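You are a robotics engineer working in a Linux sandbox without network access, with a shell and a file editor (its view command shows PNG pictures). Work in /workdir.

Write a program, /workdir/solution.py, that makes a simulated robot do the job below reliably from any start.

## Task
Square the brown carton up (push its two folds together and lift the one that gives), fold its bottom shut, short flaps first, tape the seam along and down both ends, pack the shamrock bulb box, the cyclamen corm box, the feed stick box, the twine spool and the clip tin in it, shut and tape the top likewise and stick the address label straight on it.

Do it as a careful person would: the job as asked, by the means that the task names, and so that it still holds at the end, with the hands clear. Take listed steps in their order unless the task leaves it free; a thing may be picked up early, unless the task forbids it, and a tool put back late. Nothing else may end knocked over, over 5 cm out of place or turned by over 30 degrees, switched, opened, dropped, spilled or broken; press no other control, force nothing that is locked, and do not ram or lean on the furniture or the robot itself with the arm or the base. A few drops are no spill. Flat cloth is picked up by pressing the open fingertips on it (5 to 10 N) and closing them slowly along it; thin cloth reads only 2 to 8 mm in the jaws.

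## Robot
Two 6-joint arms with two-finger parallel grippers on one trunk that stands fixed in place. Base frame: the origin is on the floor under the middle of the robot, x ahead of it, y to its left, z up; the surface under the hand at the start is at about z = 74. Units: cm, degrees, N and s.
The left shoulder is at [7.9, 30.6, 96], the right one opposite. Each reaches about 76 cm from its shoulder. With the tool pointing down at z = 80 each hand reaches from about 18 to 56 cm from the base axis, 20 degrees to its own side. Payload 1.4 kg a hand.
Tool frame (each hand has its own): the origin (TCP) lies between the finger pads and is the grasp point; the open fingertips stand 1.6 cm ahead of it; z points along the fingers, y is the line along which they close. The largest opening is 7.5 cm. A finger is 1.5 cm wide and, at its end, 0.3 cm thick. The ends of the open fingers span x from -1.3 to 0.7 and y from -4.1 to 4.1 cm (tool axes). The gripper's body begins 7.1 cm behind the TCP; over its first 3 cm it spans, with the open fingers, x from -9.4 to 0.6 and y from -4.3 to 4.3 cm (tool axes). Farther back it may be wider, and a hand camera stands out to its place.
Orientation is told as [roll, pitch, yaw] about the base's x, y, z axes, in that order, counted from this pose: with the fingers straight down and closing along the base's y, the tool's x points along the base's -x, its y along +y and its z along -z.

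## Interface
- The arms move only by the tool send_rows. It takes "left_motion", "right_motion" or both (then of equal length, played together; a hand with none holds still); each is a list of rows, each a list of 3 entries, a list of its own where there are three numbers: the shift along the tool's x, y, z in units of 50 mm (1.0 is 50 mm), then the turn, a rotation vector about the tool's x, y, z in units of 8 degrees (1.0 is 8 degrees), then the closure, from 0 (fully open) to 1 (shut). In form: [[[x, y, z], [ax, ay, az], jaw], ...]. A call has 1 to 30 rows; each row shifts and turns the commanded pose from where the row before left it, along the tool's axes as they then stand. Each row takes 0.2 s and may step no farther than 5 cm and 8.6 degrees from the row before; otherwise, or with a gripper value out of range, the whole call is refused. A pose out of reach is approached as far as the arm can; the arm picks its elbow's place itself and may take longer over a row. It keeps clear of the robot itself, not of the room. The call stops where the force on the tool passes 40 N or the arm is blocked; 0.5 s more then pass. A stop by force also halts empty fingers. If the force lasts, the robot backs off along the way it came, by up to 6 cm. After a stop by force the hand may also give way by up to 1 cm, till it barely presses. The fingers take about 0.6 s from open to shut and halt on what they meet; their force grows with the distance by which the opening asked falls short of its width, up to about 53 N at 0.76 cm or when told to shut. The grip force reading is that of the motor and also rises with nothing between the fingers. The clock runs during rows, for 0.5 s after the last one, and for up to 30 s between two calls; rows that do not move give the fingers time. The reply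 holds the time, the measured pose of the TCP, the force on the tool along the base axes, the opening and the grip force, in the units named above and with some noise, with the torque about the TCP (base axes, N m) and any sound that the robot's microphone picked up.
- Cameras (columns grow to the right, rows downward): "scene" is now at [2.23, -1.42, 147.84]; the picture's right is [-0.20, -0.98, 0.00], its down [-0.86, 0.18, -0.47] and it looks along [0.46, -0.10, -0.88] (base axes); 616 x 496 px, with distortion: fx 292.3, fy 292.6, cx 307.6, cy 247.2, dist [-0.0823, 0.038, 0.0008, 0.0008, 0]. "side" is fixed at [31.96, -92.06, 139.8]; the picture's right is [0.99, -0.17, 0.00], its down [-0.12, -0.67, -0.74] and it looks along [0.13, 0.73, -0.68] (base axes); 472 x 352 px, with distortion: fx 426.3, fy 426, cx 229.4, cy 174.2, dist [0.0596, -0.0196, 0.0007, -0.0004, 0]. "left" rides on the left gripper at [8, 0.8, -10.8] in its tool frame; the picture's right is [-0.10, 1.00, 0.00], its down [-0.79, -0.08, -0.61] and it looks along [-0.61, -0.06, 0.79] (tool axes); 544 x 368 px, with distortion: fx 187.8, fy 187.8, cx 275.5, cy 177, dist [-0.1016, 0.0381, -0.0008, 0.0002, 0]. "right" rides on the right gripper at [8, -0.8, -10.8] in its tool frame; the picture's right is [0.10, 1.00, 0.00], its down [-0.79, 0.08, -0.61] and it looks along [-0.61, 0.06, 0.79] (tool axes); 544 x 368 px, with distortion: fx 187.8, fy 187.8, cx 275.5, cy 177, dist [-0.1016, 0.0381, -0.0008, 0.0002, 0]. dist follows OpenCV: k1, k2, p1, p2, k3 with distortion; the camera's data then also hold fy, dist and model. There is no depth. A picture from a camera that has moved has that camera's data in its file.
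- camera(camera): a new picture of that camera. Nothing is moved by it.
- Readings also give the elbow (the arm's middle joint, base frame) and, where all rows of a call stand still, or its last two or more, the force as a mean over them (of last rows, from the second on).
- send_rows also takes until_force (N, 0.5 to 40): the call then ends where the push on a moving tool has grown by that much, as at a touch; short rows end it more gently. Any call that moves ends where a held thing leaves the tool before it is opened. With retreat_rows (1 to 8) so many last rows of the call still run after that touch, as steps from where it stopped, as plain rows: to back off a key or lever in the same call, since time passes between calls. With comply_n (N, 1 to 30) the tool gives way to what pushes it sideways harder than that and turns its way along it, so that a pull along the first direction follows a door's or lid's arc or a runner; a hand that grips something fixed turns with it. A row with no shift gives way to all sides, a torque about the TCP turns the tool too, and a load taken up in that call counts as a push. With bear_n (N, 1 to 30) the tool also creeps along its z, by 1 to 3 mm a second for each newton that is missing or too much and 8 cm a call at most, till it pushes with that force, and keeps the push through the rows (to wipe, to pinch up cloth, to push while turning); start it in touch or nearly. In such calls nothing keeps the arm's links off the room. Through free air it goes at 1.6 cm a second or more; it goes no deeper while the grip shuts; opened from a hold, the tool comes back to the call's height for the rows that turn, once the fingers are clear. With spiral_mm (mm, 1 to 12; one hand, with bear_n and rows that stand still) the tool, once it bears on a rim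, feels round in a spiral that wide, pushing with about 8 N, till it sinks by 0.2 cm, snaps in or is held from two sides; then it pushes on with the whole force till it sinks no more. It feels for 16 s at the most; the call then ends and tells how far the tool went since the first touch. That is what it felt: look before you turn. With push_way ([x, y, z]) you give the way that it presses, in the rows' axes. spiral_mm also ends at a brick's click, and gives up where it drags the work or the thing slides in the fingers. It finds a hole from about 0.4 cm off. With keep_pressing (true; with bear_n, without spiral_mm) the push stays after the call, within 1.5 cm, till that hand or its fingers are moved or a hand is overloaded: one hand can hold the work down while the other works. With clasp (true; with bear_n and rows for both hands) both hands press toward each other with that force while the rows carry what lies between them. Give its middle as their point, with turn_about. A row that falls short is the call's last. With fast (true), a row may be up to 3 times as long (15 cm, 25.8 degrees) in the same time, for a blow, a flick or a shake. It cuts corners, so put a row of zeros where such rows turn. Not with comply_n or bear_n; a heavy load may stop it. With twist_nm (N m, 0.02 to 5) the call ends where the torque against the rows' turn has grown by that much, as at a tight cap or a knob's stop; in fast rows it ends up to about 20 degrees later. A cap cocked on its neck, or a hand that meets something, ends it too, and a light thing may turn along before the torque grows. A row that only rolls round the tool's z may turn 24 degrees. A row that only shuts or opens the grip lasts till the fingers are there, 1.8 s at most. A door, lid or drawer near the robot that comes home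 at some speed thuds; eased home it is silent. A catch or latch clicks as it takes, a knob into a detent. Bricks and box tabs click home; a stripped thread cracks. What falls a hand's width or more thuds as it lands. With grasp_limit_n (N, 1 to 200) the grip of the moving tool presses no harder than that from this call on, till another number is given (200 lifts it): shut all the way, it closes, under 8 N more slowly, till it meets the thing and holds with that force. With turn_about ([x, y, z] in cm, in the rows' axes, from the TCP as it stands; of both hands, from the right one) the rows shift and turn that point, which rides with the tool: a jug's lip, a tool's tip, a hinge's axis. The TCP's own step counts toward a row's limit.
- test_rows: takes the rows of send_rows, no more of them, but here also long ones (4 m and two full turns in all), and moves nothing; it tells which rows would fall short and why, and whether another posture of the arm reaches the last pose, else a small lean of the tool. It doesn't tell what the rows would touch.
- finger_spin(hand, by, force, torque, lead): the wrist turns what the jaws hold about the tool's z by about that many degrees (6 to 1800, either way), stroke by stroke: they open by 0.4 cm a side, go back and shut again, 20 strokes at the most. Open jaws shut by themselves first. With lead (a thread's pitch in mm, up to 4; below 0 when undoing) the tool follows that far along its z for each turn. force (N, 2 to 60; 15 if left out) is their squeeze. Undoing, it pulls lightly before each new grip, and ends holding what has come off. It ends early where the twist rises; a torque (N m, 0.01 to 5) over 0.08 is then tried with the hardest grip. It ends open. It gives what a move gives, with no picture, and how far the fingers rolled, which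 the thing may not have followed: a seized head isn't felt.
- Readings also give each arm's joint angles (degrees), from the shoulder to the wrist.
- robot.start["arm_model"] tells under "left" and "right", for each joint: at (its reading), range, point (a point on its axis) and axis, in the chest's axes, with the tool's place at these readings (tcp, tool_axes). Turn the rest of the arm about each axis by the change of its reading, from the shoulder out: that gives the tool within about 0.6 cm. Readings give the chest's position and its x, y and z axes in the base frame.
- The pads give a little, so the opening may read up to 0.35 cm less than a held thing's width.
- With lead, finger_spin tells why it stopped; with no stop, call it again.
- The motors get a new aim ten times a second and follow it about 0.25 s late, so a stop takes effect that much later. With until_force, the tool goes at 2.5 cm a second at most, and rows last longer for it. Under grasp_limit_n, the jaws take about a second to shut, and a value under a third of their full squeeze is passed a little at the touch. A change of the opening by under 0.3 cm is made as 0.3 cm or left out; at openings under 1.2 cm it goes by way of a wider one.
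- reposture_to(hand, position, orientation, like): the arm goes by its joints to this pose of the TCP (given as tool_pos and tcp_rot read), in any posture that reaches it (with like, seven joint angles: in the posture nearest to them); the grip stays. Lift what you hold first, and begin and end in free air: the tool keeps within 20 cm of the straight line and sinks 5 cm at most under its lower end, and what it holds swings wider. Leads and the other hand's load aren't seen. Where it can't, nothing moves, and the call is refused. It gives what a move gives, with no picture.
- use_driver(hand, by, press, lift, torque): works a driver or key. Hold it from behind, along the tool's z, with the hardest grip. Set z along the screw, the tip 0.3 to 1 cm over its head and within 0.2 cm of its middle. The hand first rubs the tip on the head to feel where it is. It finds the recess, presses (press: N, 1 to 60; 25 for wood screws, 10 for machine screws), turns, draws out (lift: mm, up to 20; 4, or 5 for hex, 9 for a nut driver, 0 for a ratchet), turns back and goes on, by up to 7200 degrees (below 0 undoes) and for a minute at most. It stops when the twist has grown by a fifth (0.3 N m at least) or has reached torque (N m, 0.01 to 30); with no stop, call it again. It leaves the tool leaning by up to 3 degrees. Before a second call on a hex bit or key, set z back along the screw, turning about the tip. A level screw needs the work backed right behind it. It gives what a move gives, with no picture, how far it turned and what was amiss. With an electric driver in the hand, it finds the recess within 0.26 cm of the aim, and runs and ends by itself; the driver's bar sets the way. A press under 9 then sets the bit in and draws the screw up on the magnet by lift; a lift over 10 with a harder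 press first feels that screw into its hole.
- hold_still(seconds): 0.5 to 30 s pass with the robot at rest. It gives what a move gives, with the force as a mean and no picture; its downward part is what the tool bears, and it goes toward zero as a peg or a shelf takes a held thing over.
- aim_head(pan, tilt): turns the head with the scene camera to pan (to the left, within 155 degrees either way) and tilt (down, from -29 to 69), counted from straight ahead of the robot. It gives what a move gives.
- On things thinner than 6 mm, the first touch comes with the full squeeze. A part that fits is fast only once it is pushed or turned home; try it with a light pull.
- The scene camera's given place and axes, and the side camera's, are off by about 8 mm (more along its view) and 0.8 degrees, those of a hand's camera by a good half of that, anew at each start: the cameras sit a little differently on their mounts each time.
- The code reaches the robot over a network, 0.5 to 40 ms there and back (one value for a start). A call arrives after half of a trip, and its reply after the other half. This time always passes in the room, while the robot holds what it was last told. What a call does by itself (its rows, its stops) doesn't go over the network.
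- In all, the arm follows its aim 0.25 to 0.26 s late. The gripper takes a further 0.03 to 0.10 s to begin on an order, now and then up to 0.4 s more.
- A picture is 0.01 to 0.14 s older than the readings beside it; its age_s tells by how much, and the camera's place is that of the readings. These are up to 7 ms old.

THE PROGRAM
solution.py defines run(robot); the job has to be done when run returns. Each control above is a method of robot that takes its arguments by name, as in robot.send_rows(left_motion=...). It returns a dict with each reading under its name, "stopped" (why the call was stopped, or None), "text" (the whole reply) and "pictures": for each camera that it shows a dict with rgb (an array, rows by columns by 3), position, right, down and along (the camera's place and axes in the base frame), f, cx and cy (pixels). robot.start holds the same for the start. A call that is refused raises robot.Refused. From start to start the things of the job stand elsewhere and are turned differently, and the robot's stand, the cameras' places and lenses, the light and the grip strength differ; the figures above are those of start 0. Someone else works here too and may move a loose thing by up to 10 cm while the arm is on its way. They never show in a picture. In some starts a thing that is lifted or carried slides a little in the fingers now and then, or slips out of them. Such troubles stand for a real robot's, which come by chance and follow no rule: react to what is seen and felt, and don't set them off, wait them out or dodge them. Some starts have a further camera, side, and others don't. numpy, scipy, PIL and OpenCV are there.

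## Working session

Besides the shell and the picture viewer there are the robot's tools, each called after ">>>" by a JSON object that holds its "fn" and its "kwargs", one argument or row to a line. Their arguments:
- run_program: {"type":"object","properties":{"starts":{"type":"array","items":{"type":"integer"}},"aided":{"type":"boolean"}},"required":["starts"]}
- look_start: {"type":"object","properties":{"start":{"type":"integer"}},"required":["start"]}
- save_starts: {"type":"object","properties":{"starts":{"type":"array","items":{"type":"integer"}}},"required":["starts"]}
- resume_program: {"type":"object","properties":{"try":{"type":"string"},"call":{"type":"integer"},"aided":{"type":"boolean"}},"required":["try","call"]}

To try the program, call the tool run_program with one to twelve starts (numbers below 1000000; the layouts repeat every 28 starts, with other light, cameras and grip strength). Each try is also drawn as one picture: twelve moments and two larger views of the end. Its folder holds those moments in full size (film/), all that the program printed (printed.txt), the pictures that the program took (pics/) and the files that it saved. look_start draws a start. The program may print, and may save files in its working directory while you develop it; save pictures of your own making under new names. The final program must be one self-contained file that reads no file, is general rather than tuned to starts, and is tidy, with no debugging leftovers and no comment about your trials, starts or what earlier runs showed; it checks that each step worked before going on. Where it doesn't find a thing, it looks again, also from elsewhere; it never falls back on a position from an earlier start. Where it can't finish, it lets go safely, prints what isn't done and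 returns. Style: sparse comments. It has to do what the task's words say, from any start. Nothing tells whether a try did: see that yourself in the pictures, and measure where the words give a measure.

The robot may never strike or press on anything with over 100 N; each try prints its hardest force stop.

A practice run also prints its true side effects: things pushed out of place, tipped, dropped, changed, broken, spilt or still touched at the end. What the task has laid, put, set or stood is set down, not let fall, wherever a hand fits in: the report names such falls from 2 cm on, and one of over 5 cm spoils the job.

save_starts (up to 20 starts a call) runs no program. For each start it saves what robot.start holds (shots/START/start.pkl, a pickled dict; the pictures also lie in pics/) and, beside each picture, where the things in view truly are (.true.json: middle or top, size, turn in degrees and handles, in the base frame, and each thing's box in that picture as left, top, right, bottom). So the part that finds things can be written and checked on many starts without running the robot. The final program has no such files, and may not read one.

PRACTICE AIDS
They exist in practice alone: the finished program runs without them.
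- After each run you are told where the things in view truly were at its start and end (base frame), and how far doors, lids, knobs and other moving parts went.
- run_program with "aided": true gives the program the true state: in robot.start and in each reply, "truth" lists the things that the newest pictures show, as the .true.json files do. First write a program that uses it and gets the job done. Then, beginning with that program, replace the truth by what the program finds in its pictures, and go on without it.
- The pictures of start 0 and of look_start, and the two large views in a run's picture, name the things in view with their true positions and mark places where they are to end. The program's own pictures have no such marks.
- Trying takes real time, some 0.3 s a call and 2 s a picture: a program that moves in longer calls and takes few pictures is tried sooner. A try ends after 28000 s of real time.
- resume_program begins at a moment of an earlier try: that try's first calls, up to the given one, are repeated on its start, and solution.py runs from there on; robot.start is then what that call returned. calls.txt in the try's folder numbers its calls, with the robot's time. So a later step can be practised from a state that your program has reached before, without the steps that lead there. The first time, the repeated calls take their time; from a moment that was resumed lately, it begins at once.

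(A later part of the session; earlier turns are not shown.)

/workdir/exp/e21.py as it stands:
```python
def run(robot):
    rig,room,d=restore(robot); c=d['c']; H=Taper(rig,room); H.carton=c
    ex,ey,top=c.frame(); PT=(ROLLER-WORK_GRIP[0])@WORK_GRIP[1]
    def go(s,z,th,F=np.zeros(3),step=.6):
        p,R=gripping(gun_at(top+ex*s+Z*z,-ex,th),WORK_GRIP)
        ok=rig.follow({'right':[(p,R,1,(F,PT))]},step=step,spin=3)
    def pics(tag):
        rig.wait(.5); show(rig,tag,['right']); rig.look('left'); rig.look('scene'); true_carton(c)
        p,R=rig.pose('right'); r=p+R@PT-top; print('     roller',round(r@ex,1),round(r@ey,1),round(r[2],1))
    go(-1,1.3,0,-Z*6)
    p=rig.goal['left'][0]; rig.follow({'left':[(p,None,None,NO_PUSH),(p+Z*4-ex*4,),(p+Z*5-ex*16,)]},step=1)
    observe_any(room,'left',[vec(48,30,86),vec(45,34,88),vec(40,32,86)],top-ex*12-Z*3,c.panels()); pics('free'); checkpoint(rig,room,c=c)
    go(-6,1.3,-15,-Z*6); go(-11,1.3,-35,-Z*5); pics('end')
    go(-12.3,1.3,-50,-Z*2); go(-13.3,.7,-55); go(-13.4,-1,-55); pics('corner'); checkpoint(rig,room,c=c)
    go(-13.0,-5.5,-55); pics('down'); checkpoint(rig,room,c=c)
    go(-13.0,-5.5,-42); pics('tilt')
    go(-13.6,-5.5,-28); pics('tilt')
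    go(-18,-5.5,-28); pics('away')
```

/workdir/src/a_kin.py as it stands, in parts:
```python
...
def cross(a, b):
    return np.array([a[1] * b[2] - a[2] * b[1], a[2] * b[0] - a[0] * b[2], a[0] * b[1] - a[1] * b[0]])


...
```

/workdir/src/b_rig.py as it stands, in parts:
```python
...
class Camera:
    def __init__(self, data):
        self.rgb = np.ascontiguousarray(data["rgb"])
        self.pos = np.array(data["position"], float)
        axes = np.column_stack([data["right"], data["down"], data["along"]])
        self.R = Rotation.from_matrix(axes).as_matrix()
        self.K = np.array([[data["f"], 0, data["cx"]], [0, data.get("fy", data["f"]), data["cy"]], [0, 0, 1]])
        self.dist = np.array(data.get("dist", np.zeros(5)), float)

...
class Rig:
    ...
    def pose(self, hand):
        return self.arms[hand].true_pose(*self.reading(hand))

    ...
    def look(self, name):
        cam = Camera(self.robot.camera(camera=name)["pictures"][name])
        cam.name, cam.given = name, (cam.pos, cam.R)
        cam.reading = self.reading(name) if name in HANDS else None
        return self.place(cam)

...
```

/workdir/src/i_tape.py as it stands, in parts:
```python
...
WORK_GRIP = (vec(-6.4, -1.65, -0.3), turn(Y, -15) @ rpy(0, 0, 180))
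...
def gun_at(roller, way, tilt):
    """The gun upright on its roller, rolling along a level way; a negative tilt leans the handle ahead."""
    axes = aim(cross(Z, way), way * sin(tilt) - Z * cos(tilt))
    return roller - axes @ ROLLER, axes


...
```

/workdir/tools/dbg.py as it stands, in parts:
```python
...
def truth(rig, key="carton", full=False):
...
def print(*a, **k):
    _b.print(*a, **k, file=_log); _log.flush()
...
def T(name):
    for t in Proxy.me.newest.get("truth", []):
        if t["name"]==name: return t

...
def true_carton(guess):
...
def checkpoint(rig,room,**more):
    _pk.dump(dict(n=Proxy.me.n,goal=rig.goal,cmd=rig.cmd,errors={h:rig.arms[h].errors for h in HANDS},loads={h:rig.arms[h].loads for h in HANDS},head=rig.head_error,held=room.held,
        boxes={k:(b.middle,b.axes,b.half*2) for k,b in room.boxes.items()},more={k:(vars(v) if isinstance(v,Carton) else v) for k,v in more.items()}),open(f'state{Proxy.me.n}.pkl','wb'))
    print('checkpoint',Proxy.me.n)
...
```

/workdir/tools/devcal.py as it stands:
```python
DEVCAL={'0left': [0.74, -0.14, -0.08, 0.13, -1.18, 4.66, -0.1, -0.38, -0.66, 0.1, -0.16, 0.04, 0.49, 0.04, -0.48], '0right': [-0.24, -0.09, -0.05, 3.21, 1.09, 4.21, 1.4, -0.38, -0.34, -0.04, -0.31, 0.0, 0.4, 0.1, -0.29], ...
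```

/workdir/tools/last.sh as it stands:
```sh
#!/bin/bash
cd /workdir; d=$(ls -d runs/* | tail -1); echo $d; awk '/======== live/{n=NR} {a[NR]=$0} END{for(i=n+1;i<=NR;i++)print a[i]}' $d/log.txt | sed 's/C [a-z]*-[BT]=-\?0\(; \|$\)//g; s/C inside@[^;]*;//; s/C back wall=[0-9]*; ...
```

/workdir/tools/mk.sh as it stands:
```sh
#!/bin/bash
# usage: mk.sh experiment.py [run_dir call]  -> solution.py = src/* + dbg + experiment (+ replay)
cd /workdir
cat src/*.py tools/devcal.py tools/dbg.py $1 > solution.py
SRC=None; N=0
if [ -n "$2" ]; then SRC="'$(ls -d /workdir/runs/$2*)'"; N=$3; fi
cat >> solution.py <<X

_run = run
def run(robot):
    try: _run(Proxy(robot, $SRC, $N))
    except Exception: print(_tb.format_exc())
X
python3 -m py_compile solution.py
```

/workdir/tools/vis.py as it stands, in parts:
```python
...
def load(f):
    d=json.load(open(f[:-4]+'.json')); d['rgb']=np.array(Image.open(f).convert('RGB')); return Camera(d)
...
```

View /workdir/v/b.png

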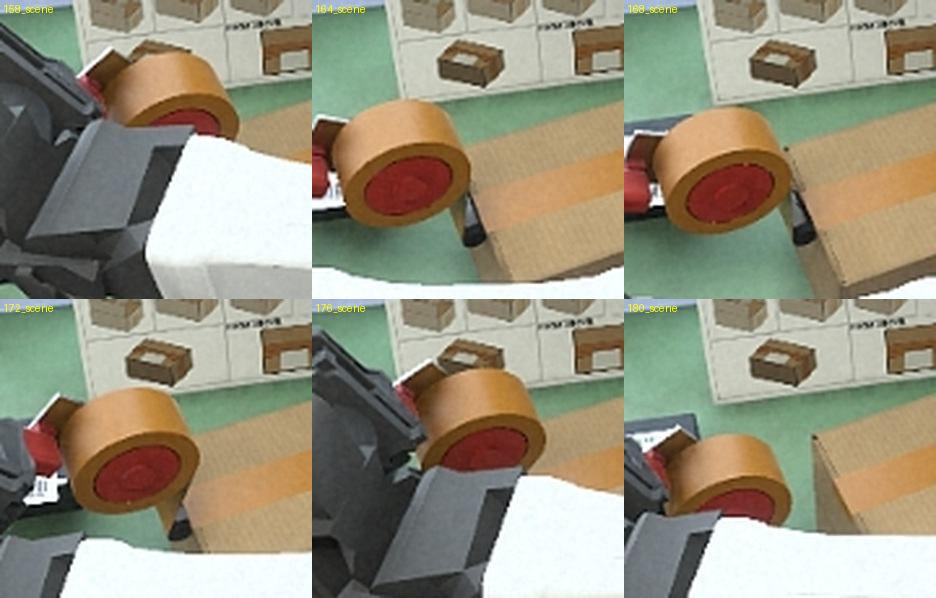

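```bash
cd /workdir && cat > tools/zoom.py <<'E'
"""zoom.py cam x,y,z half_cm lastN cols px [run]: upright views of a 3D spot -> v/a.png"""
import sys,glob,json,numpy as np,cv2
cam,pt,half,n,cols,px=sys.argv[1],np.array(eval(sys.argv[2]),float),float(sys.argv[3]),int(sys.argv[4]),int(sys.argv[5]),int(sys.argv[6])
run=sorted(glob.glob('/workdir/runs/'+(sys.argv[7] if len(sys.argv)>7 else '')+'*'))[-1]
tiles=[]
for f in sorted(glob.glob(f'{run}/pics/*_{cam}.png'))[-n:]:
    j=json.load(open(f[:-4]+'.json')); j=j.get('camera',j) if not 'position' in j else j
    pos=np.array(j['position']); R=np.column_stack([j['right'],j['down'],j['along']])
    d=pt-pos; d/=np.linalg.norm(d); r=np.cross(d,[0,0,1.]); r/=np.linalg.norm(r); dn=np.cross(d,r)
    u=np.linspace(-half,half,px); P=pt+u[None,:,None]*r+u[:,None,None]*dn
    K=np.array([[j['f'],0,j['cx']],[0,j.get('fy',j['f']),j['cy']],[0,0,1]])
    uv=cv2.projectPoints(((P-pos)@R).reshape(-1,3),np.zeros(3),np.zeros(3),K,np.array(j.get('dist',[0]*5),float))[0].reshape(px,px,2).astype('f4')
    t=cv2.remap(cv2.imread(f),uv,None,cv2.INTER_CUBIC); cv2.putText(t,f.split('/')[-1][:3],(2,12),0,.4,(0,255,255)); tiles.append(t)
tiles+=[0*tiles[0]]*(-len(tiles)%cols)
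cv2.imwrite('/workdir/v/a.png',np.vstack([np.hstack(tiles[i:i+cols]) for i in range(0,len(tiles),cols)]))
E
python3 - <<'E'
s=open('/workdir/exp/e21.py').read()
a=s.index("    go(-1,1.3,0"); 
s=s[:a]+'''    go(-6,1.3,-15,-Z*6); go(-10.5,1.3,-35,-Z*5); go(-11.8,1.3,-45,-Z*2)
    go(-13.5,1.6,-52); go(-14.8,.5,-56); go(-14.8,-2.2,-58); pics('corner'); checkpoint(rig,room,c=c)
    go(-13.0,-2.2,-58); pics('touch')
    go(-12.6,-6,-58); pics('down'); checkpoint(rig,room,c=c)
    go(-16,-6,-58); pics('off')
    go(-12.4,-6,-58); go(-12.6,-6,-42); pics('tilt')
    go(-13.2,-6,-28); pics('tilt')
    go(-18,-6,-28); go(-20,0,-28); pics('away')
'''
s=s.replace("rig.look('left'); rig.look('scene');","rig.look('scene'); rig.look('left');").replace("true_carton(c)","true_carton(c); truth(rig,'gun'); print('     model',gun_at(0*Z,ex,0) and (rig.pose('right')[0]-rig.pose('right')[1]@WORK_GRIP[1].T@WORK_GRIP[0]).round(1))")
open('/workdir/exp/e21.py','w').write(s)
E
tools/mk.sh exp/e21.py 044 117; python3 tools/dry.py
```

```text
======== live from 117
checkpoint 126
checkpoint 134
 1s
```

>>> {"fn": "resume_program", "kwargs": {
  "try": "044_start4",
  "call": 117,
  "aided": true
}}

```text
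start 4: the program ran to its end; ended at 299 s after 35 calls; force stops 0; side effects: sp gun is still touched; picture: runs/045_start4/film.png
truly, at the start (base frame, cm): brown carton middle [49.5, -6.5, 74.2], turned -90.0 degrees; shamrock bulb box middle [50.2, 33.1, 76.0], turned 86.0 degrees; brown carton inside top [45.0, -6.5, 82.8], turned -90.0 degrees; cyclamen corm box middle [58.4, 27.0, 76.0], turned 121.0 degrees; feed stick box middle [41.2, 25.3, 75.2], turned 130.0 degrees; twine spool middle [69.4, 27.5, 75.9], turned 145.0 degrees; clip tin middle [39.6, 13.8, 75.5], turned -174.0 degrees; address label middle [59.0, 14.0, 81.5], turned -90.0 degrees; brown carton front bottom flap middle [40.1, -6.5, 74.2], turned to 0.0 degrees (shut 90.0, open 0.0); brown carton left bottom flap middle [40.5, -3.0, 74.9], turned to 0.0 degrees (shut 90.0, open 0.0); brown carton back bottom flap middle [40.1, -23.5, 75.2], turned to 0.0 degrees (shut 90.0, open 0.0); brown carton left wall middle [49.5, -3.0, 74.9], turned to 2.0 degrees (shut 90.0, open 0.0); brown carton right bottom flap middle [40.5, -27.0, 74.5], turned to -0.0 degrees (shut 90.0, open 0.0); brown carton back wall middle [49.5, -23.5, 75.2], turned to 178.0 degrees (shut 90.0, open 0.0); spider plantlet middle [49.9, 73.3, 79.8], turned 90.0 degrees; brown carton right wall middle [49.5, -27.0, 74.5], turned to 2.0 degrees (shut 90.0, open 0.0)
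truly, at the end (base frame, cm): brown carton middle [35.5, -17.0, 87.6], turned -79.0 degrees; shamrock bulb box middle [50.2, 33.1, 76.0], turned 86.0 degrees; brown carton inside top [44.0, -15.3, 92.1], turned -79.0 degrees; cyclamen corm box middle [58.4, 27.0, 76.0], turned 121.0 degrees; feed stick box middle [41.2, 25.3, 75.2], turned 130.0 degrees; twine spool middle [69.4, 27.5, 75.9], turned 145.0 degrees; clip tin middle [39.6, 13.8, 75.5], turned -174.0 degrees; address label middle [59.0, 14.0, 81.5], turned -90.0 degrees; red tape gun middle [40.1, 7.6, 107.4], turned -78.0 degrees; label feeder middle [61.6, 14.0, 77.7], turned -90.0 degrees; brown carton left wall middle [41.6, -3.4, 87.6], turned to 90.0 degrees (shut 90.0, open 0.0); brown carton left top flap middle [41.6, -3.4, 78.7], turned to 0.0 degrees (shut 90.0, open 0.0); brown carton left bottom flap middle [42.5, -7.6, 92.3], turned to 89.9 degrees (shut 90.0, open 0.0); brown carton back bottom flap middle [48.3, -14.4, 92.7], turned to 90.2 degrees (shut 90.0, open 0.0); brown carton front bottom flap middle [39.7, -16.2, 92.7], turned to 90.2 degrees (shut 90.0, open 0.0); brown carton back wall middle [52.5, -13.6, 87.6], turned to 90.0 degrees (shut 90.0, open 0.0)
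truly, parts that move: brown carton front bottom flap turns from 90 (shut) to 0 (open) degrees: 0 at the start, 0 to 90.3 on the way, 90.2 at the end; brown carton left bottom flap turns from 90 (shut) to 0 (open) degrees: 0 at the start, 0 to 90 on the way, 89.9 at the end; brown carton back bottom flap turns from 90 (shut) to 0 (open) degrees: 0 at the start, 0 to 90.2 on the way, 90.2 at the end; brown carton left wall turns from 90 (shut) to 0 (open) degrees: 2 at the start, 2 to 90 on the way, 90 at the end; brown carton right bottom flap turns from 90 (shut) to 0 (open) degrees: -0 at the start, -0 to 90 on the way, 89.9 at the end; brown carton back wall turns from 90 (shut) to 0 (open) degrees: 178 at the start, 90 to 178 on the way, 90 at the end; brown carton right wall turns from 90 (shut) to 0 (open) degrees: 2 at the start, 2 to 2 on the way, 2 at the end; brown carton left top flap turns from 90 (shut) to 0 (open) degrees: 0 at the start, 0 to 0 on the way, 0 at the end
```

```bash
cd /workdir && tools/last.sh | cut -c1-130; python3 tools/zoom.py left 41.4,-2,90 9 7 4 260
```

```text
runs/045_start4
#124 corner r p[ 38.3  15.9 105.1] e[-0.2  0.   0.6] rpy[-81. -32.  83.] er[ 1.5 -0.2  0.2] F[-0.1 -0.1 -3.4] m16 o2.17
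     carton [ 43.8 -14.1  87.6] moved[-0.  0. -0.] turned[ 0. -0. -0.] shear 90 flaps [[90, 90, 90, 90], [1, 0, 1, 0]] (7 parts, r
     T: red tape gun@[39.7, 9.5, 102.3] y-79.0 t90
     model [ 39.2   9.7 102.9]
     roller -15.2 -0.0 -2.0
checkpoint 126
#128 touch r p[ 38.4  14.5 104.2] e[-0.4  0.4 -0.2] rpy[-81. -31.  83.] er[0.6 0.1 0.3] F[ 0.   1.8 -4.1] m17 o2.17
     carton [ 43.8 -14.2  87.6] moved[-0.  -0.2 -0. ] turned[0. 0. 0.] shear 90 flaps [[90, 90, 90, 90], [1, 0, 1, 0]] (7 parts, r
     T: red tape gun@[39.6, 8.3, 101.5] y-79.0 t90
     model [ 39.3   8.3 102.2]
     roller -13.6 -0.3 -2.6
#132 down r p[ 38.5  14.  101.4] e[-0.5  0.3  0.8] rpy[-81. -33.  84.] er[ 2.2 -0.3  0.4] F[-0.6  1.  -3.4] m17 o2.17
     carton [ 43.8 -14.4  87.6] moved[-0.  -0.3 -0. ] turned[0. 0. 0.] shear 90 flaps [[90, 90, 90, 90], [1, 0, 1, 0]] (7 parts, r
     T: red tape gun@[39.6, 7.8, 98.6] y-78.0 t91
     model [39.4  7.8 99.2]
     roller -13.5 -0.1 -5.8
checkpoint 134
#136 off r p[ 38.   17.1 101.1] e[-0.3  0.   0.5] rpy[-81. -32.  83.] er[1.2 0.1 0.4] F[-0.4 -2.5 -4.2] m16 o2.17
     carton [ 43.8 -14.4  87.6] moved[-0.  -0.3 -0. ] turned[0. 0. 0.] shear 90 flaps [[90, 90, 90, 90], [1, 0, 1, 0]] (7 parts, r
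     T: red tape gun@[39.4, 10.7, 98.4] y-79.0 t90
     model [39.  10.9 99. ]
     roller -16.4 -0.1 -5.9
#141 tilt r p[ 39.4   9.6 104.3] e[-0.4  0.2 -0.1] rpy[-74. -46.  79.] er[ 0.5  0.1 -0. ] F[ 0.   0.8 -4.6] m24 o2.17
     carton [ 44.  -14.8  87.6] moved[ 0.1 -0.7 -0. ] turned[-0. -0.  1.] shear 90 flaps [[90, 90, 90, 90], [1, 0, 1, 0]] (7 parts
     T: red tape gun@[40.3, 4.1, 100.0] y-79.0 t90
     model [ 40.1   4.2 100.6]
     roller -13.1 -0.3 -6.2
#145 tilt r p[ 40.1   5.9 106.9] e[-0.3  0.4  0.3] rpy[-64. -60.  71.] er[ 1.2 -0.6  0.2] F[ 0.5  2.8 -3.1] m31 o2.17
     carton [ 44.  -15.3  87.6] moved[ 0.1 -1.2  0. ] turned[-0.  0.  1.] shear 90 flaps [[90, 90, 90, 90], [1, 0, 1, 0]] (7 parts
     T: red tape gun@[40.9, 1.6, 101.3] y-78.0 t91
     model [ 40.7   1.6 101.9]
     roller -14.1 0.0 -5.8
#150 away r p[ 39.1  12.  113.1] e[-0.1 -0.2  0.5] rpy[-64. -60.  71.] er[ 0.9 -0.4  0.4] F[-0.3 -2.3 -4.8] m27 o2.17
     carton [ 44.  -15.3  87.6] moved[ 0.1 -1.2 -0. ] turned[-0.  0.  1.] shear 90 flaps [[90, 90, 90, 90], [1, 0, 1, 0]] (7 parts
     T: red tape gun@[40.1, 7.6, 107.4] y-78.0 t90
     model [ 39.7   7.6 108.2]
     roller -20.1 0.1 0.4
```

View /workdir/v/a.png

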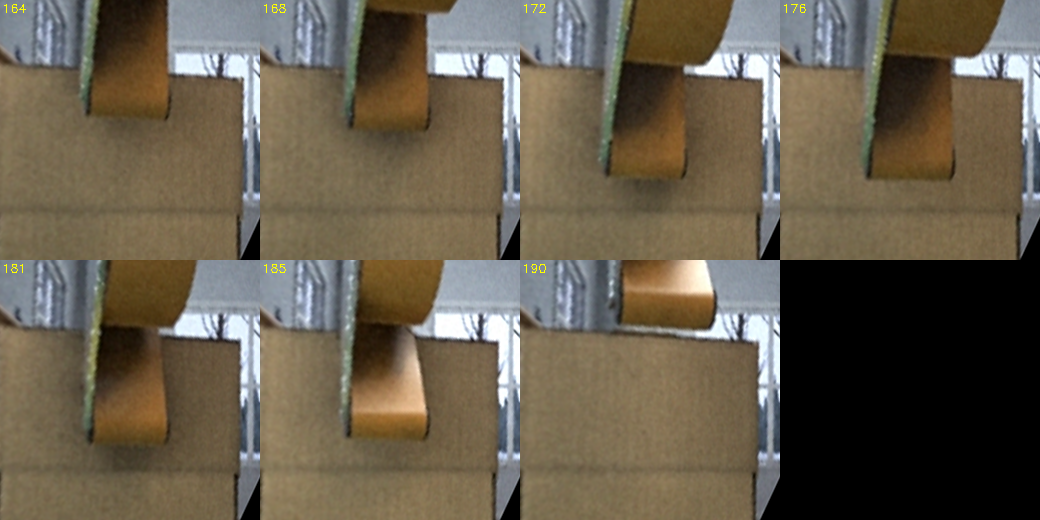

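```bash
cd /workdir && python3 tools/zoom.py scene 41.4,-2,93 10 7 4 260
```

```text
(no output)
```

View /workdir/v/a.png

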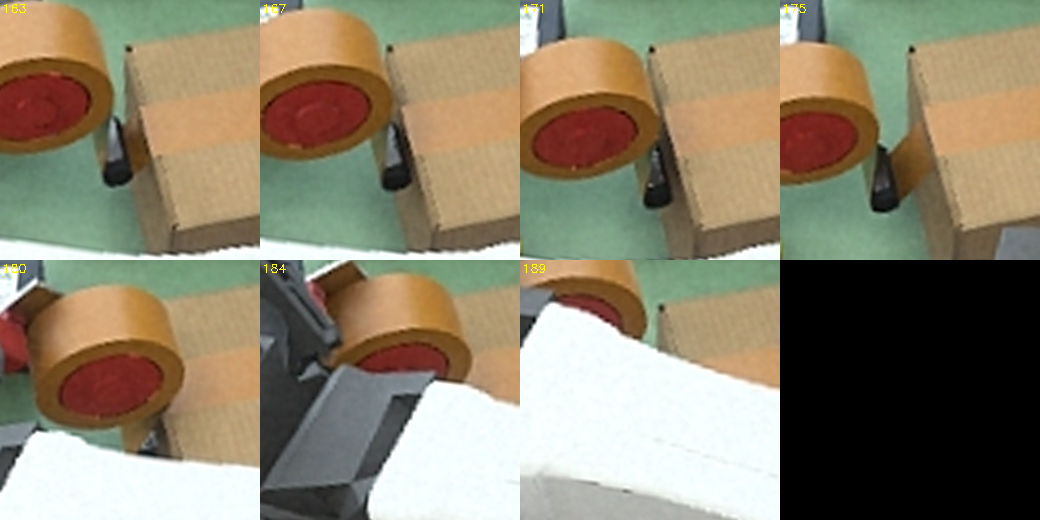

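```bash
cd /workdir && ls runs/045*/film | tail -4; python3 - <<'E'
import cv2,glob
fs=sorted(glob.glob('/workdir/runs/045*/film/*'))
im=cv2.imread(glob.glob('/workdir/runs/045*/film.png')[0]); print(im.shape)
h,w=im.shape[:2]; cv2.imwrite('/workdir/v/a.png',cv2.resize(im[int(h*.58):],None,fx=.8,fy=.8,interpolation=cv2.INTER_AREA))
E
```

```text
08_289s.png
09_293s.png
10_299s.png
11_299s.png
(1000, 1280, 3)
```

View /workdir/v/a.png

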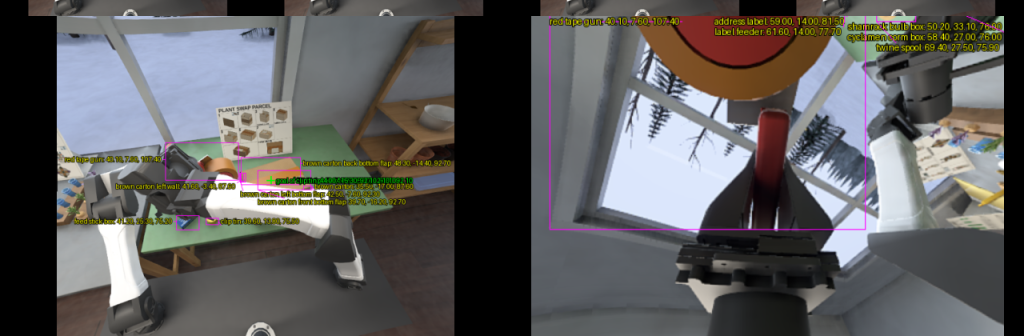

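```bash
cd /workdir && ls -la src exp tools && wc -l src/*.py
```

```text
exp:
total 100
drwxr-xr-x  2 agent agent 4096 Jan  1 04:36 .
drwxr-xr-x 11 agent agent 4096 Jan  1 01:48 ..
-rw-r--r--  1 agent agent  735 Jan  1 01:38 e1.py
-rw-r--r--  1 agent agent  364 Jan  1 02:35 e10.py
-rw-r--r--  1 agent agent 2368 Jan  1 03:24 e11.py
-rw-r--r--  1 agent agent 2258 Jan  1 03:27 e12.py
-rw-r--r--  1 agent agent 2531 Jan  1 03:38 e13.py
-rw-r--r--  1 agent agent  492 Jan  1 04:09 e14.py
-rw-r--r--  1 agent agent 2981 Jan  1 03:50 e15.py
-rw-r--r--  1 agent agent 1842 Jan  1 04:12 e16.py
-rw-r--r--  1 agent agent 1744 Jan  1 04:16 e17.py
-rw-r--r--  1 agent agent  181 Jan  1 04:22 e18.py
-rw-r--r--  1 agent agent  717 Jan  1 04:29 e19.py
-rw-r--r--  1 agent agent  483 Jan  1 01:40 e2.py
-rw-r--r--  1 agent agent 1076 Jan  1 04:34 e20.py
-rw-r--r--  1 agent agent 1127 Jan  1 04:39 e21.py
-rw-r--r--  1 agent agent  960 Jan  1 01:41 e3.py
-rw-r--r--  1 agent agent  699 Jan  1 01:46 e4.py
-rw-r--r--  1 agent agent 1229 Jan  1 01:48 e5.py
-rw-r--r--  1 agent agent 1081 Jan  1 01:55 e6.py
-rw-r--r--  1 agent agent 1919 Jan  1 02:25 e7.py
-rw-r--r--  1 agent agent 2179 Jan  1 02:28 e8.py
-rw-r--r--  1 agent agent 2480 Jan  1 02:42 e9.py
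-rw-r--r--  1 agent agent 2157 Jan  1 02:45 e9b.py
-rw-r--r--  1 agent agent  521 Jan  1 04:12 pre1.py

src:
total 56
drwxr-xr-x  2 agent agent 4096 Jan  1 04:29 .
drwxr-xr-x 11 agent agent 4096 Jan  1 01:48 ..
-rw-r--r--  1 agent agent 3988 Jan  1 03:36 a_kin.py
-rw-r--r--  1 agent agent 7717 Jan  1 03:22 b_rig.py
-rw-r--r--  1 agent agent 2177 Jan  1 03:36 c_shape.py
-rw-r--r--  1 agent agent 7417 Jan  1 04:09 d_plan.py
-rw-r--r--  1 agent agent 2986 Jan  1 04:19 e_things.py
-rw-r--r--  1 agent agent 7025 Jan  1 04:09 g_square.py
-rw-r--r--  1 agent agent 5151 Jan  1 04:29 h_fold.py
-rw-r--r--  1 agent agent 2730 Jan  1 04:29 i_tape.py

tools:
total 84
drwxr-xr-x  2 agent agent 4096 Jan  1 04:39 .
drwxr-xr-x 11 agent agent 4096 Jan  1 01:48 ..
-rw-r--r--  1 agent agent 3023 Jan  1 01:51 cal.py
-rw-r--r--  1 agent agent 8309 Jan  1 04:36 dbg.py
-rw-r--r--  1 agent agent  659 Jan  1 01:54 devcal.py
-rw-r--r--  1 agent agent 1442 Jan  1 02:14 drawlay.py
-rw-r--r--  1 agent agent 1825 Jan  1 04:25 dry.py
-rw-r--r--  1 agent agent 1019 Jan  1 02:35 grip.py
-rw-r--r--  1 agent agent 1359 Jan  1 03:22 gunsearch.py
-rwxr-xr-x  1 agent agent  238 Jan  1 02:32 last.sh
-rw-r--r--  1 agent agent  272 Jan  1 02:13 layouts.py
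-rw-r--r--  1 agent agent  565 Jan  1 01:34 ls_starts.py
-rwxr-xr-x  1 agent agent  432 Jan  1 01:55 mk.sh
-rw-r--r--  1 agent agent  747 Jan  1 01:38 mont.py
-rw-r--r--  1 agent agent  419 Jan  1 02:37 reach.py
-rwxr-xr-x  1 agent agent  201 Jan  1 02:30 sc.sh
-rw-r--r--  1 agent agent 1267 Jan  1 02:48 tables.py
-rw-r--r--  1 agent agent 1360 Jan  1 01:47 vis.py
-rw-r--r--  1 agent agent 1273 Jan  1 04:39 zoom.py
  120 src/a_kin.py
  175 src/b_rig.py
   44 src/c_shape.py
  139 src/d_plan.py
   71 src/e_things.py
  113 src/g_square.py
   98 src/h_fold.py
   57 src/i_tape.py
  817 total
```

```bash
cd /workdir && cat src/a_kin.py src/b_rig.py
```

```text
from functools import lru_cache

import numpy as np
import cv2
from scipy.optimize import least_squares
from scipy.spatial.distance import cdist
from scipy.spatial.transform import Rotation

HANDS = ("left", "right")
X, Y, Z = np.eye(3)
DOWN = np.diag([-1.0, 1.0, -1.0])


def vec(*a):
    return np.array(a, float)


def unit(v):
    v = np.asarray(v, float)
    return v / np.linalg.norm(v)


def turn(axis, degrees):
    return Rotation.from_rotvec(unit(axis) * np.radians(degrees)).as_matrix()


def rpy(roll, pitch, yaw):
    return Rotation.from_euler("xyz", [roll, pitch, yaw], degrees=True).as_matrix() @ DOWN


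def to_rpy(R):
    return Rotation.from_matrix(R @ DOWN).as_euler("xyz", degrees=True)


def rotvec(R):
    return np.degrees(Rotation.from_matrix(R).as_rotvec())


def from_rotvec(v):
    return Rotation.from_rotvec(np.radians(v)).as_matrix()


def aim(z, x):
    """Tool axes with the fingers along z and the camera's side toward x."""
    z = unit(z)
    x = unit(np.asarray(x, float) - z * np.dot(x, z))
    return np.column_stack([x, cross(z, x), z])


def cross(a, b):
    return np.array([a[1] * b[2] - a[2] * b[1], a[2] * b[0] - a[0] * b[2], a[0] * b[1] - a[1] * b[0]])


def sin(degrees):
    return np.sin(np.radians(degrees))


def cos(degrees):
    return np.cos(np.radians(degrees))


def wrap(a, period=360.0):
    return (a + period / 2) % period - period / 2


# Arm: base yaw, three parallel pitch joints, a side bend and a roll.
UPPER, FORE, FORE_BEND, WRIST, HAND, HAND_SIDE = 26.4, 25.22, 13.76, 7.4, 16.65, 4.42
LIMITS = np.array([[-148, 173], [-88, 118], [2, 175], [-88, 88], [-88, 88], [-118, 118]], float)


def shoulder(hand):
    return vec(6, 30 if hand == "left" else -30, 96)


def solve_arm(hand, p, R):
    """Joint angles, their least margin to a limit (degrees) and the elbow and wrist places."""
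    w = p - R @ vec(HAND_SIDE, 0, HAND) - shoulder(hand)
    q1 = np.arctan2(w[1], w[0])
    u, n = vec(np.cos(q1), np.sin(q1), 0), vec(-np.sin(q1), np.cos(q1), 0)
    z = R[:, 2]
    pitch = np.arctan2(z @ u, z[2]) % (2 * np.pi)
    q5 = np.arcsin(np.clip(z @ n, -1, 1))
    x0 = u * np.cos(pitch) - Z * np.sin(pitch)
    q6 = np.arctan2(R[:, 0] @ cross(z, x0), R[:, 0] @ x0)
    r, h = w @ u - WRIST * np.sin(pitch) - 2.0, w[2] - WRIST * np.cos(pitch)
    d = np.hypot(r, h)
    c = (d * d - UPPER**2 - FORE**2) / (2 * UPPER * FORE)
    bend = np.arccos(np.clip(c, -1, 1))
    q2 = np.arctan2(r, h) - np.arctan2(FORE * np.sin(bend), UPPER + FORE * np.cos(bend))
    q = np.degrees([q1, q2, bend, 0, q5, q6])
    q[2] += FORE_BEND
    q[3] = wrap(np.degrees(pitch) - q[1] - q[2])
    low, high = q - LIMITS[:, 0], LIMITS[:, 1] - q
    low[0] = high[0] = 140 - abs(q[0])
    low[2] = np.degrees(bend) - 10 if c < 1 else -10 - 100 * (c - 1)
    elbow = shoulder(hand) + u * (2 + UPPER * np.sin(q2)) + Z * UPPER * np.cos(q2)
    return q, min(low.min(), high.min()), elbow, shoulder(hand) + u * (r + 2) + Z * h


def margin(hand, p, R):
    return solve_arm(hand, np.asarray(p, float), R)[1]


def chain(hand, q):
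    """Points on the joint axes, the axes, and the tool's pose."""
    q = np.radians(q)
    u, n = vec(np.cos(q[0]), np.sin(q[0]), 0), vec(-np.sin(q[0]), np.cos(q[0]), 0)
    pitch = q[1] + q[2] + q[3]
    upper, fore, wrist = (u * np.sin(a) + Z * np.cos(a) for a in (q[1], q[1] + q[2] - np.radians(FORE_BEND), pitch))
    points = shoulder(hand) + np.cumsum([0 * u, 2 * u, UPPER * upper, FORE * fore, WRIST * wrist, 0 * u], 0)
    x0 = u * np.cos(pitch) - Z * np.sin(pitch)
    z = wrist * np.cos(q[4]) + n * np.sin(q[4])
    y0 = n * np.cos(q[4]) - wrist * np.sin(q[4])
    x, y = x0 * np.cos(q[5]) + y0 * np.sin(q[5]), y0 * np.cos(q[5]) - x0 * np.sin(q[5])
    return points, np.array([Z, n, n, n, -x0, z]), points[4] + HAND_SIDE * x + HAND * z, np.column_stack([x, y, z])


def joint_torques(hand, q, point, force):
    points, axes, _, _ = chain(hand, q)
    return (np.cross(point - points, force) * axes).sum(1) / 100


class Failed(Exception):
    pass


class Camera:
    def __init__(self, data):
        self.rgb = np.ascontiguousarray(data["rgb"])
        self.pos = np.array(data["position"], float)
        axes = np.column_stack([data["right"], data["down"], data["along"]])
        self.R = Rotation.from_matrix(axes).as_matrix()
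        self.K = np.array([[data["f"], 0, data["cx"]], [0, data.get("fy", data["f"]), data["cy"]], [0, 0, 1]])
        self.dist = np.array(data.get("dist", np.zeros(5)), float)

    def project(self, points):
        c = (np.asarray(points, float) - self.pos) @ self.R
        depth = np.maximum(c[..., 2], 1e-3)
        x, y = np.clip(c[..., 0] / depth, -4, 4), np.clip(c[..., 1] / depth, -4, 4)
        k1, k2, p1, p2, k3 = self.dist
        r2 = x * x + y * y
        k = 1 + r2 * (k1 + r2 * (k2 + r2 * k3))
        u = x * k + 2 * p1 * x * y + p2 * (r2 + 2 * x * x)
        v = y * k + p1 * (r2 + 2 * y * y) + 2 * p2 * x * y
        return np.stack([u * self.K[0, 0] + self.K[0, 2], v * self.K[1, 1] + self.K[1, 2]], -1)

    def rays(self, pixels):
        px = np.asarray(pixels, float)
        stop = (cv2.TERM_CRITERIA_COUNT, 20, 0)
        xy = cv2.undistortPointsIter(px.reshape(-1, 1, 2), self.K, self.dist, None, None, stop).reshape(px.shape)
        return np.concatenate([xy, np.ones(px.shape[:-1] + (1,))], -1) @ self.R.T

    def on_plane(self, pixels, point, normal=Z):
        if np.ndim(point) == 0:
            point = Z * point
        d = self.rays(pixels)
        return self.pos + d * (((point - self.pos) @ normal) / (d @ normal))[..., None]


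GIVE = np.degrees(1 / vec(80, 80, 80, 10, 10, 10))
NO_PUSH = (np.zeros(3), np.zeros(3))


class Arm:
    """One arm's errors (joint zeros, base shift, camera mount) and the load that bends it."""

    def __init__(self, hand):
        self.hand = hand
        self.errors = np.zeros(15)
        self.loads = {}

    def true_pose(self, p, R, errors=None):
        errors = self.errors if errors is None else errors
        _, _, p, R = chain(self.hand, solve_arm(self.hand, p, R)[0] + errors[:6])
        return p + errors[6:9], R

    def joints(self, p, R):
        return solve_arm(self.hand, p - self.errors[6:9], R)[0]

    def command(self, p, R, push):
        """The pose to ask for so that the tool comes to p, R, pushing with (force, point in the tool)."""
        q = self.joints(p, R)
        torque = np.zeros(6)
        for force, point in list(self.loads.values()) + [(-push[0], push[1])]:
            torque += joint_torques(self.hand, q, p - self.errors[6:9] + R @ point, force)
        return chain(self.hand, q - self.errors[:6] - GIVE * torque)[2:]

    def reach(self, p, R, push=NO_PUSH):
        """How many degrees the nearest joint stays from its limit."""
        plain = margin(self.hand, p - self.errors[6:9], R)
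        return plain if plain < -5 else min(plain + 6, margin(self.hand, *self.command(p, R, push)))


class Rig:
    """Turns way points in true coordinates into rows."""

    def __init__(self, robot):
        self.robot = robot
        self.last = robot.start
        self.arms = {h: Arm(h) for h in HANDS}
        self.head_error = np.zeros(6)
        self.cmd = {h: self.reading(h) for h in HANDS}
        self.goal = {}
        for h in HANDS:
            self.sync(h, 0.0)

    def sync(self, hand, jaw=None):
        self.goal[hand] = [*self.pose(hand), self.goal[hand][2] if jaw is None else jaw, NO_PUSH]

    def reading(self, hand):
        return np.array(self.last[hand + "_tool_pos"], float), rpy(*self.last[hand + "_tcp_rot"])

    def pose(self, hand):
        return self.arms[hand].true_pose(*self.reading(hand))

    def opening(self, hand):
        return self.last[hand + "_opening"]

    def force(self, hand):
        return np.array(self.last.get(hand + "_mean force", self.last[hand + "_ft_force"]), float)

    def look(self, name):
        cam = Camera(self.robot.camera(camera=name)["pictures"][name])
        cam.name, cam.given = name, (cam.pos, cam.R)
        cam.reading = self.reading(name) if name in HANDS else None
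        return self.place(cam)

    def place(self, cam, errors=None):
        pos, R = cam.given
        if cam.name in HANDS:
            errors = self.arms[cam.name].errors if errors is None else errors
            p0, R0 = cam.reading
            p1, R1 = self.arms[cam.name].true_pose(p0, R0, errors)
            cam.pos = p1 + R1 @ (R0.T @ (pos - p0) + errors[12:])
            cam.R = R1 @ from_rotvec(errors[9:12]) @ R0.T @ R
        elif cam.name == "scene":
            errors = self.head_error if errors is None else errors
            cam.pos, cam.R = pos + R @ errors[3:], R @ from_rotvec(errors[:3])
        return cam

    def wait(self, seconds):
        self.last = self.robot.hold_still(seconds=seconds)

    def head(self, pan, tilt):
        self.last = self.robot.aim_head(pan=float(pan), tilt=float(tilt))

    def follow(self, paths, step=3.0, spin=7.0, **options):
        """paths: for each hand a list of (position, axes, jaw, push); None keeps the value before."""
        now = {h: self.goal[h] for h in paths}
        tracks = {h: [] for h in paths}
        for i in range(max(map(len, paths.values()))):
            goal, count = {}, 1
            for h, path in paths.items():
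                given = (tuple(path[i]) if i < len(path) else ()) + (None,) * 4
                goal[h] = [now[h][k] if given[k] is None else given[k] for k in range(4)]
                far = np.linalg.norm(goal[h][0] - now[h][0]) / step
                round_ = np.linalg.norm(rotvec(now[h][1].T @ goal[h][1])) / spin
                count = max(count, int(np.ceil(max(far, round_) - 1e-6)))
            for h in paths:
                (p0, R0, _, f0), (p1, R1, jaw, f1) = now[h], goal[h]
                twist = rotvec(R0.T @ R1)
                for s in np.arange(1, count + 1) / count:
                    push = (f0[0] + (f1[0] - f0[0]) * s, f1[1] if f1[0].any() else f0[1])
                    tracks[h].append([p0 + (p1 - p0) * s, R0 @ from_rotvec(twist * s), jaw, push])
                now[h] = goal[h]
        return self.play(tracks, options)

    def play(self, tracks, options):
        rows = {h: [] for h in tracks}
        at = {h: self.cmd[h] for h in tracks}
        for i in range(len(next(iter(tracks.values())))):
            to = {h: self.arms[h].command(t[i][0], t[i][1], t[i][3]) for h, t in tracks.items()}
            twist = {h: rotvec(at[h][1].T @ to[h][1]) for h in tracks}
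            count = int(max(max(np.linalg.norm(to[h][0] - at[h][0]) / 4.9, np.linalg.norm(twist[h]) / 8.4) for h in tracks)) + 1
            for h in tracks:
                shift = (to[h][0] - at[h][0]) / count
                for k in range(count):
                    R = at[h][1] @ from_rotvec(twist[h] * k / count)
                    rows[h].append([(R.T @ shift / 5).tolist(), (twist[h] / count / 8).tolist(), float(tracks[h][i][2])])
            at = to
        total = len(next(iter(rows.values())))
        chunk = int(np.ceil(total / np.ceil(total / 30)))
        for i in range(0, total, chunk):
            self.last = self.robot.send_rows(**{h + "_motion": r[i:i + chunk] for h, r in rows.items()}, **options)
            if self.last["stopped"] or "out of reach" in self.last["text"]:
                for h in tracks:
                    self.cmd[h] = self.reading(h)
                    self.sync(h, rows[h][i:i + chunk][-1][2])
                return False
        for h in tracks:
            self.cmd[h], self.goal[h] = at[h], tracks[h][-1]
        return True

    def move(self, hand, p=None, R=None, jaw=None, push=None, **options):
        return self.follow({hand: [(p, R, jaw, push)]}, **options)
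```

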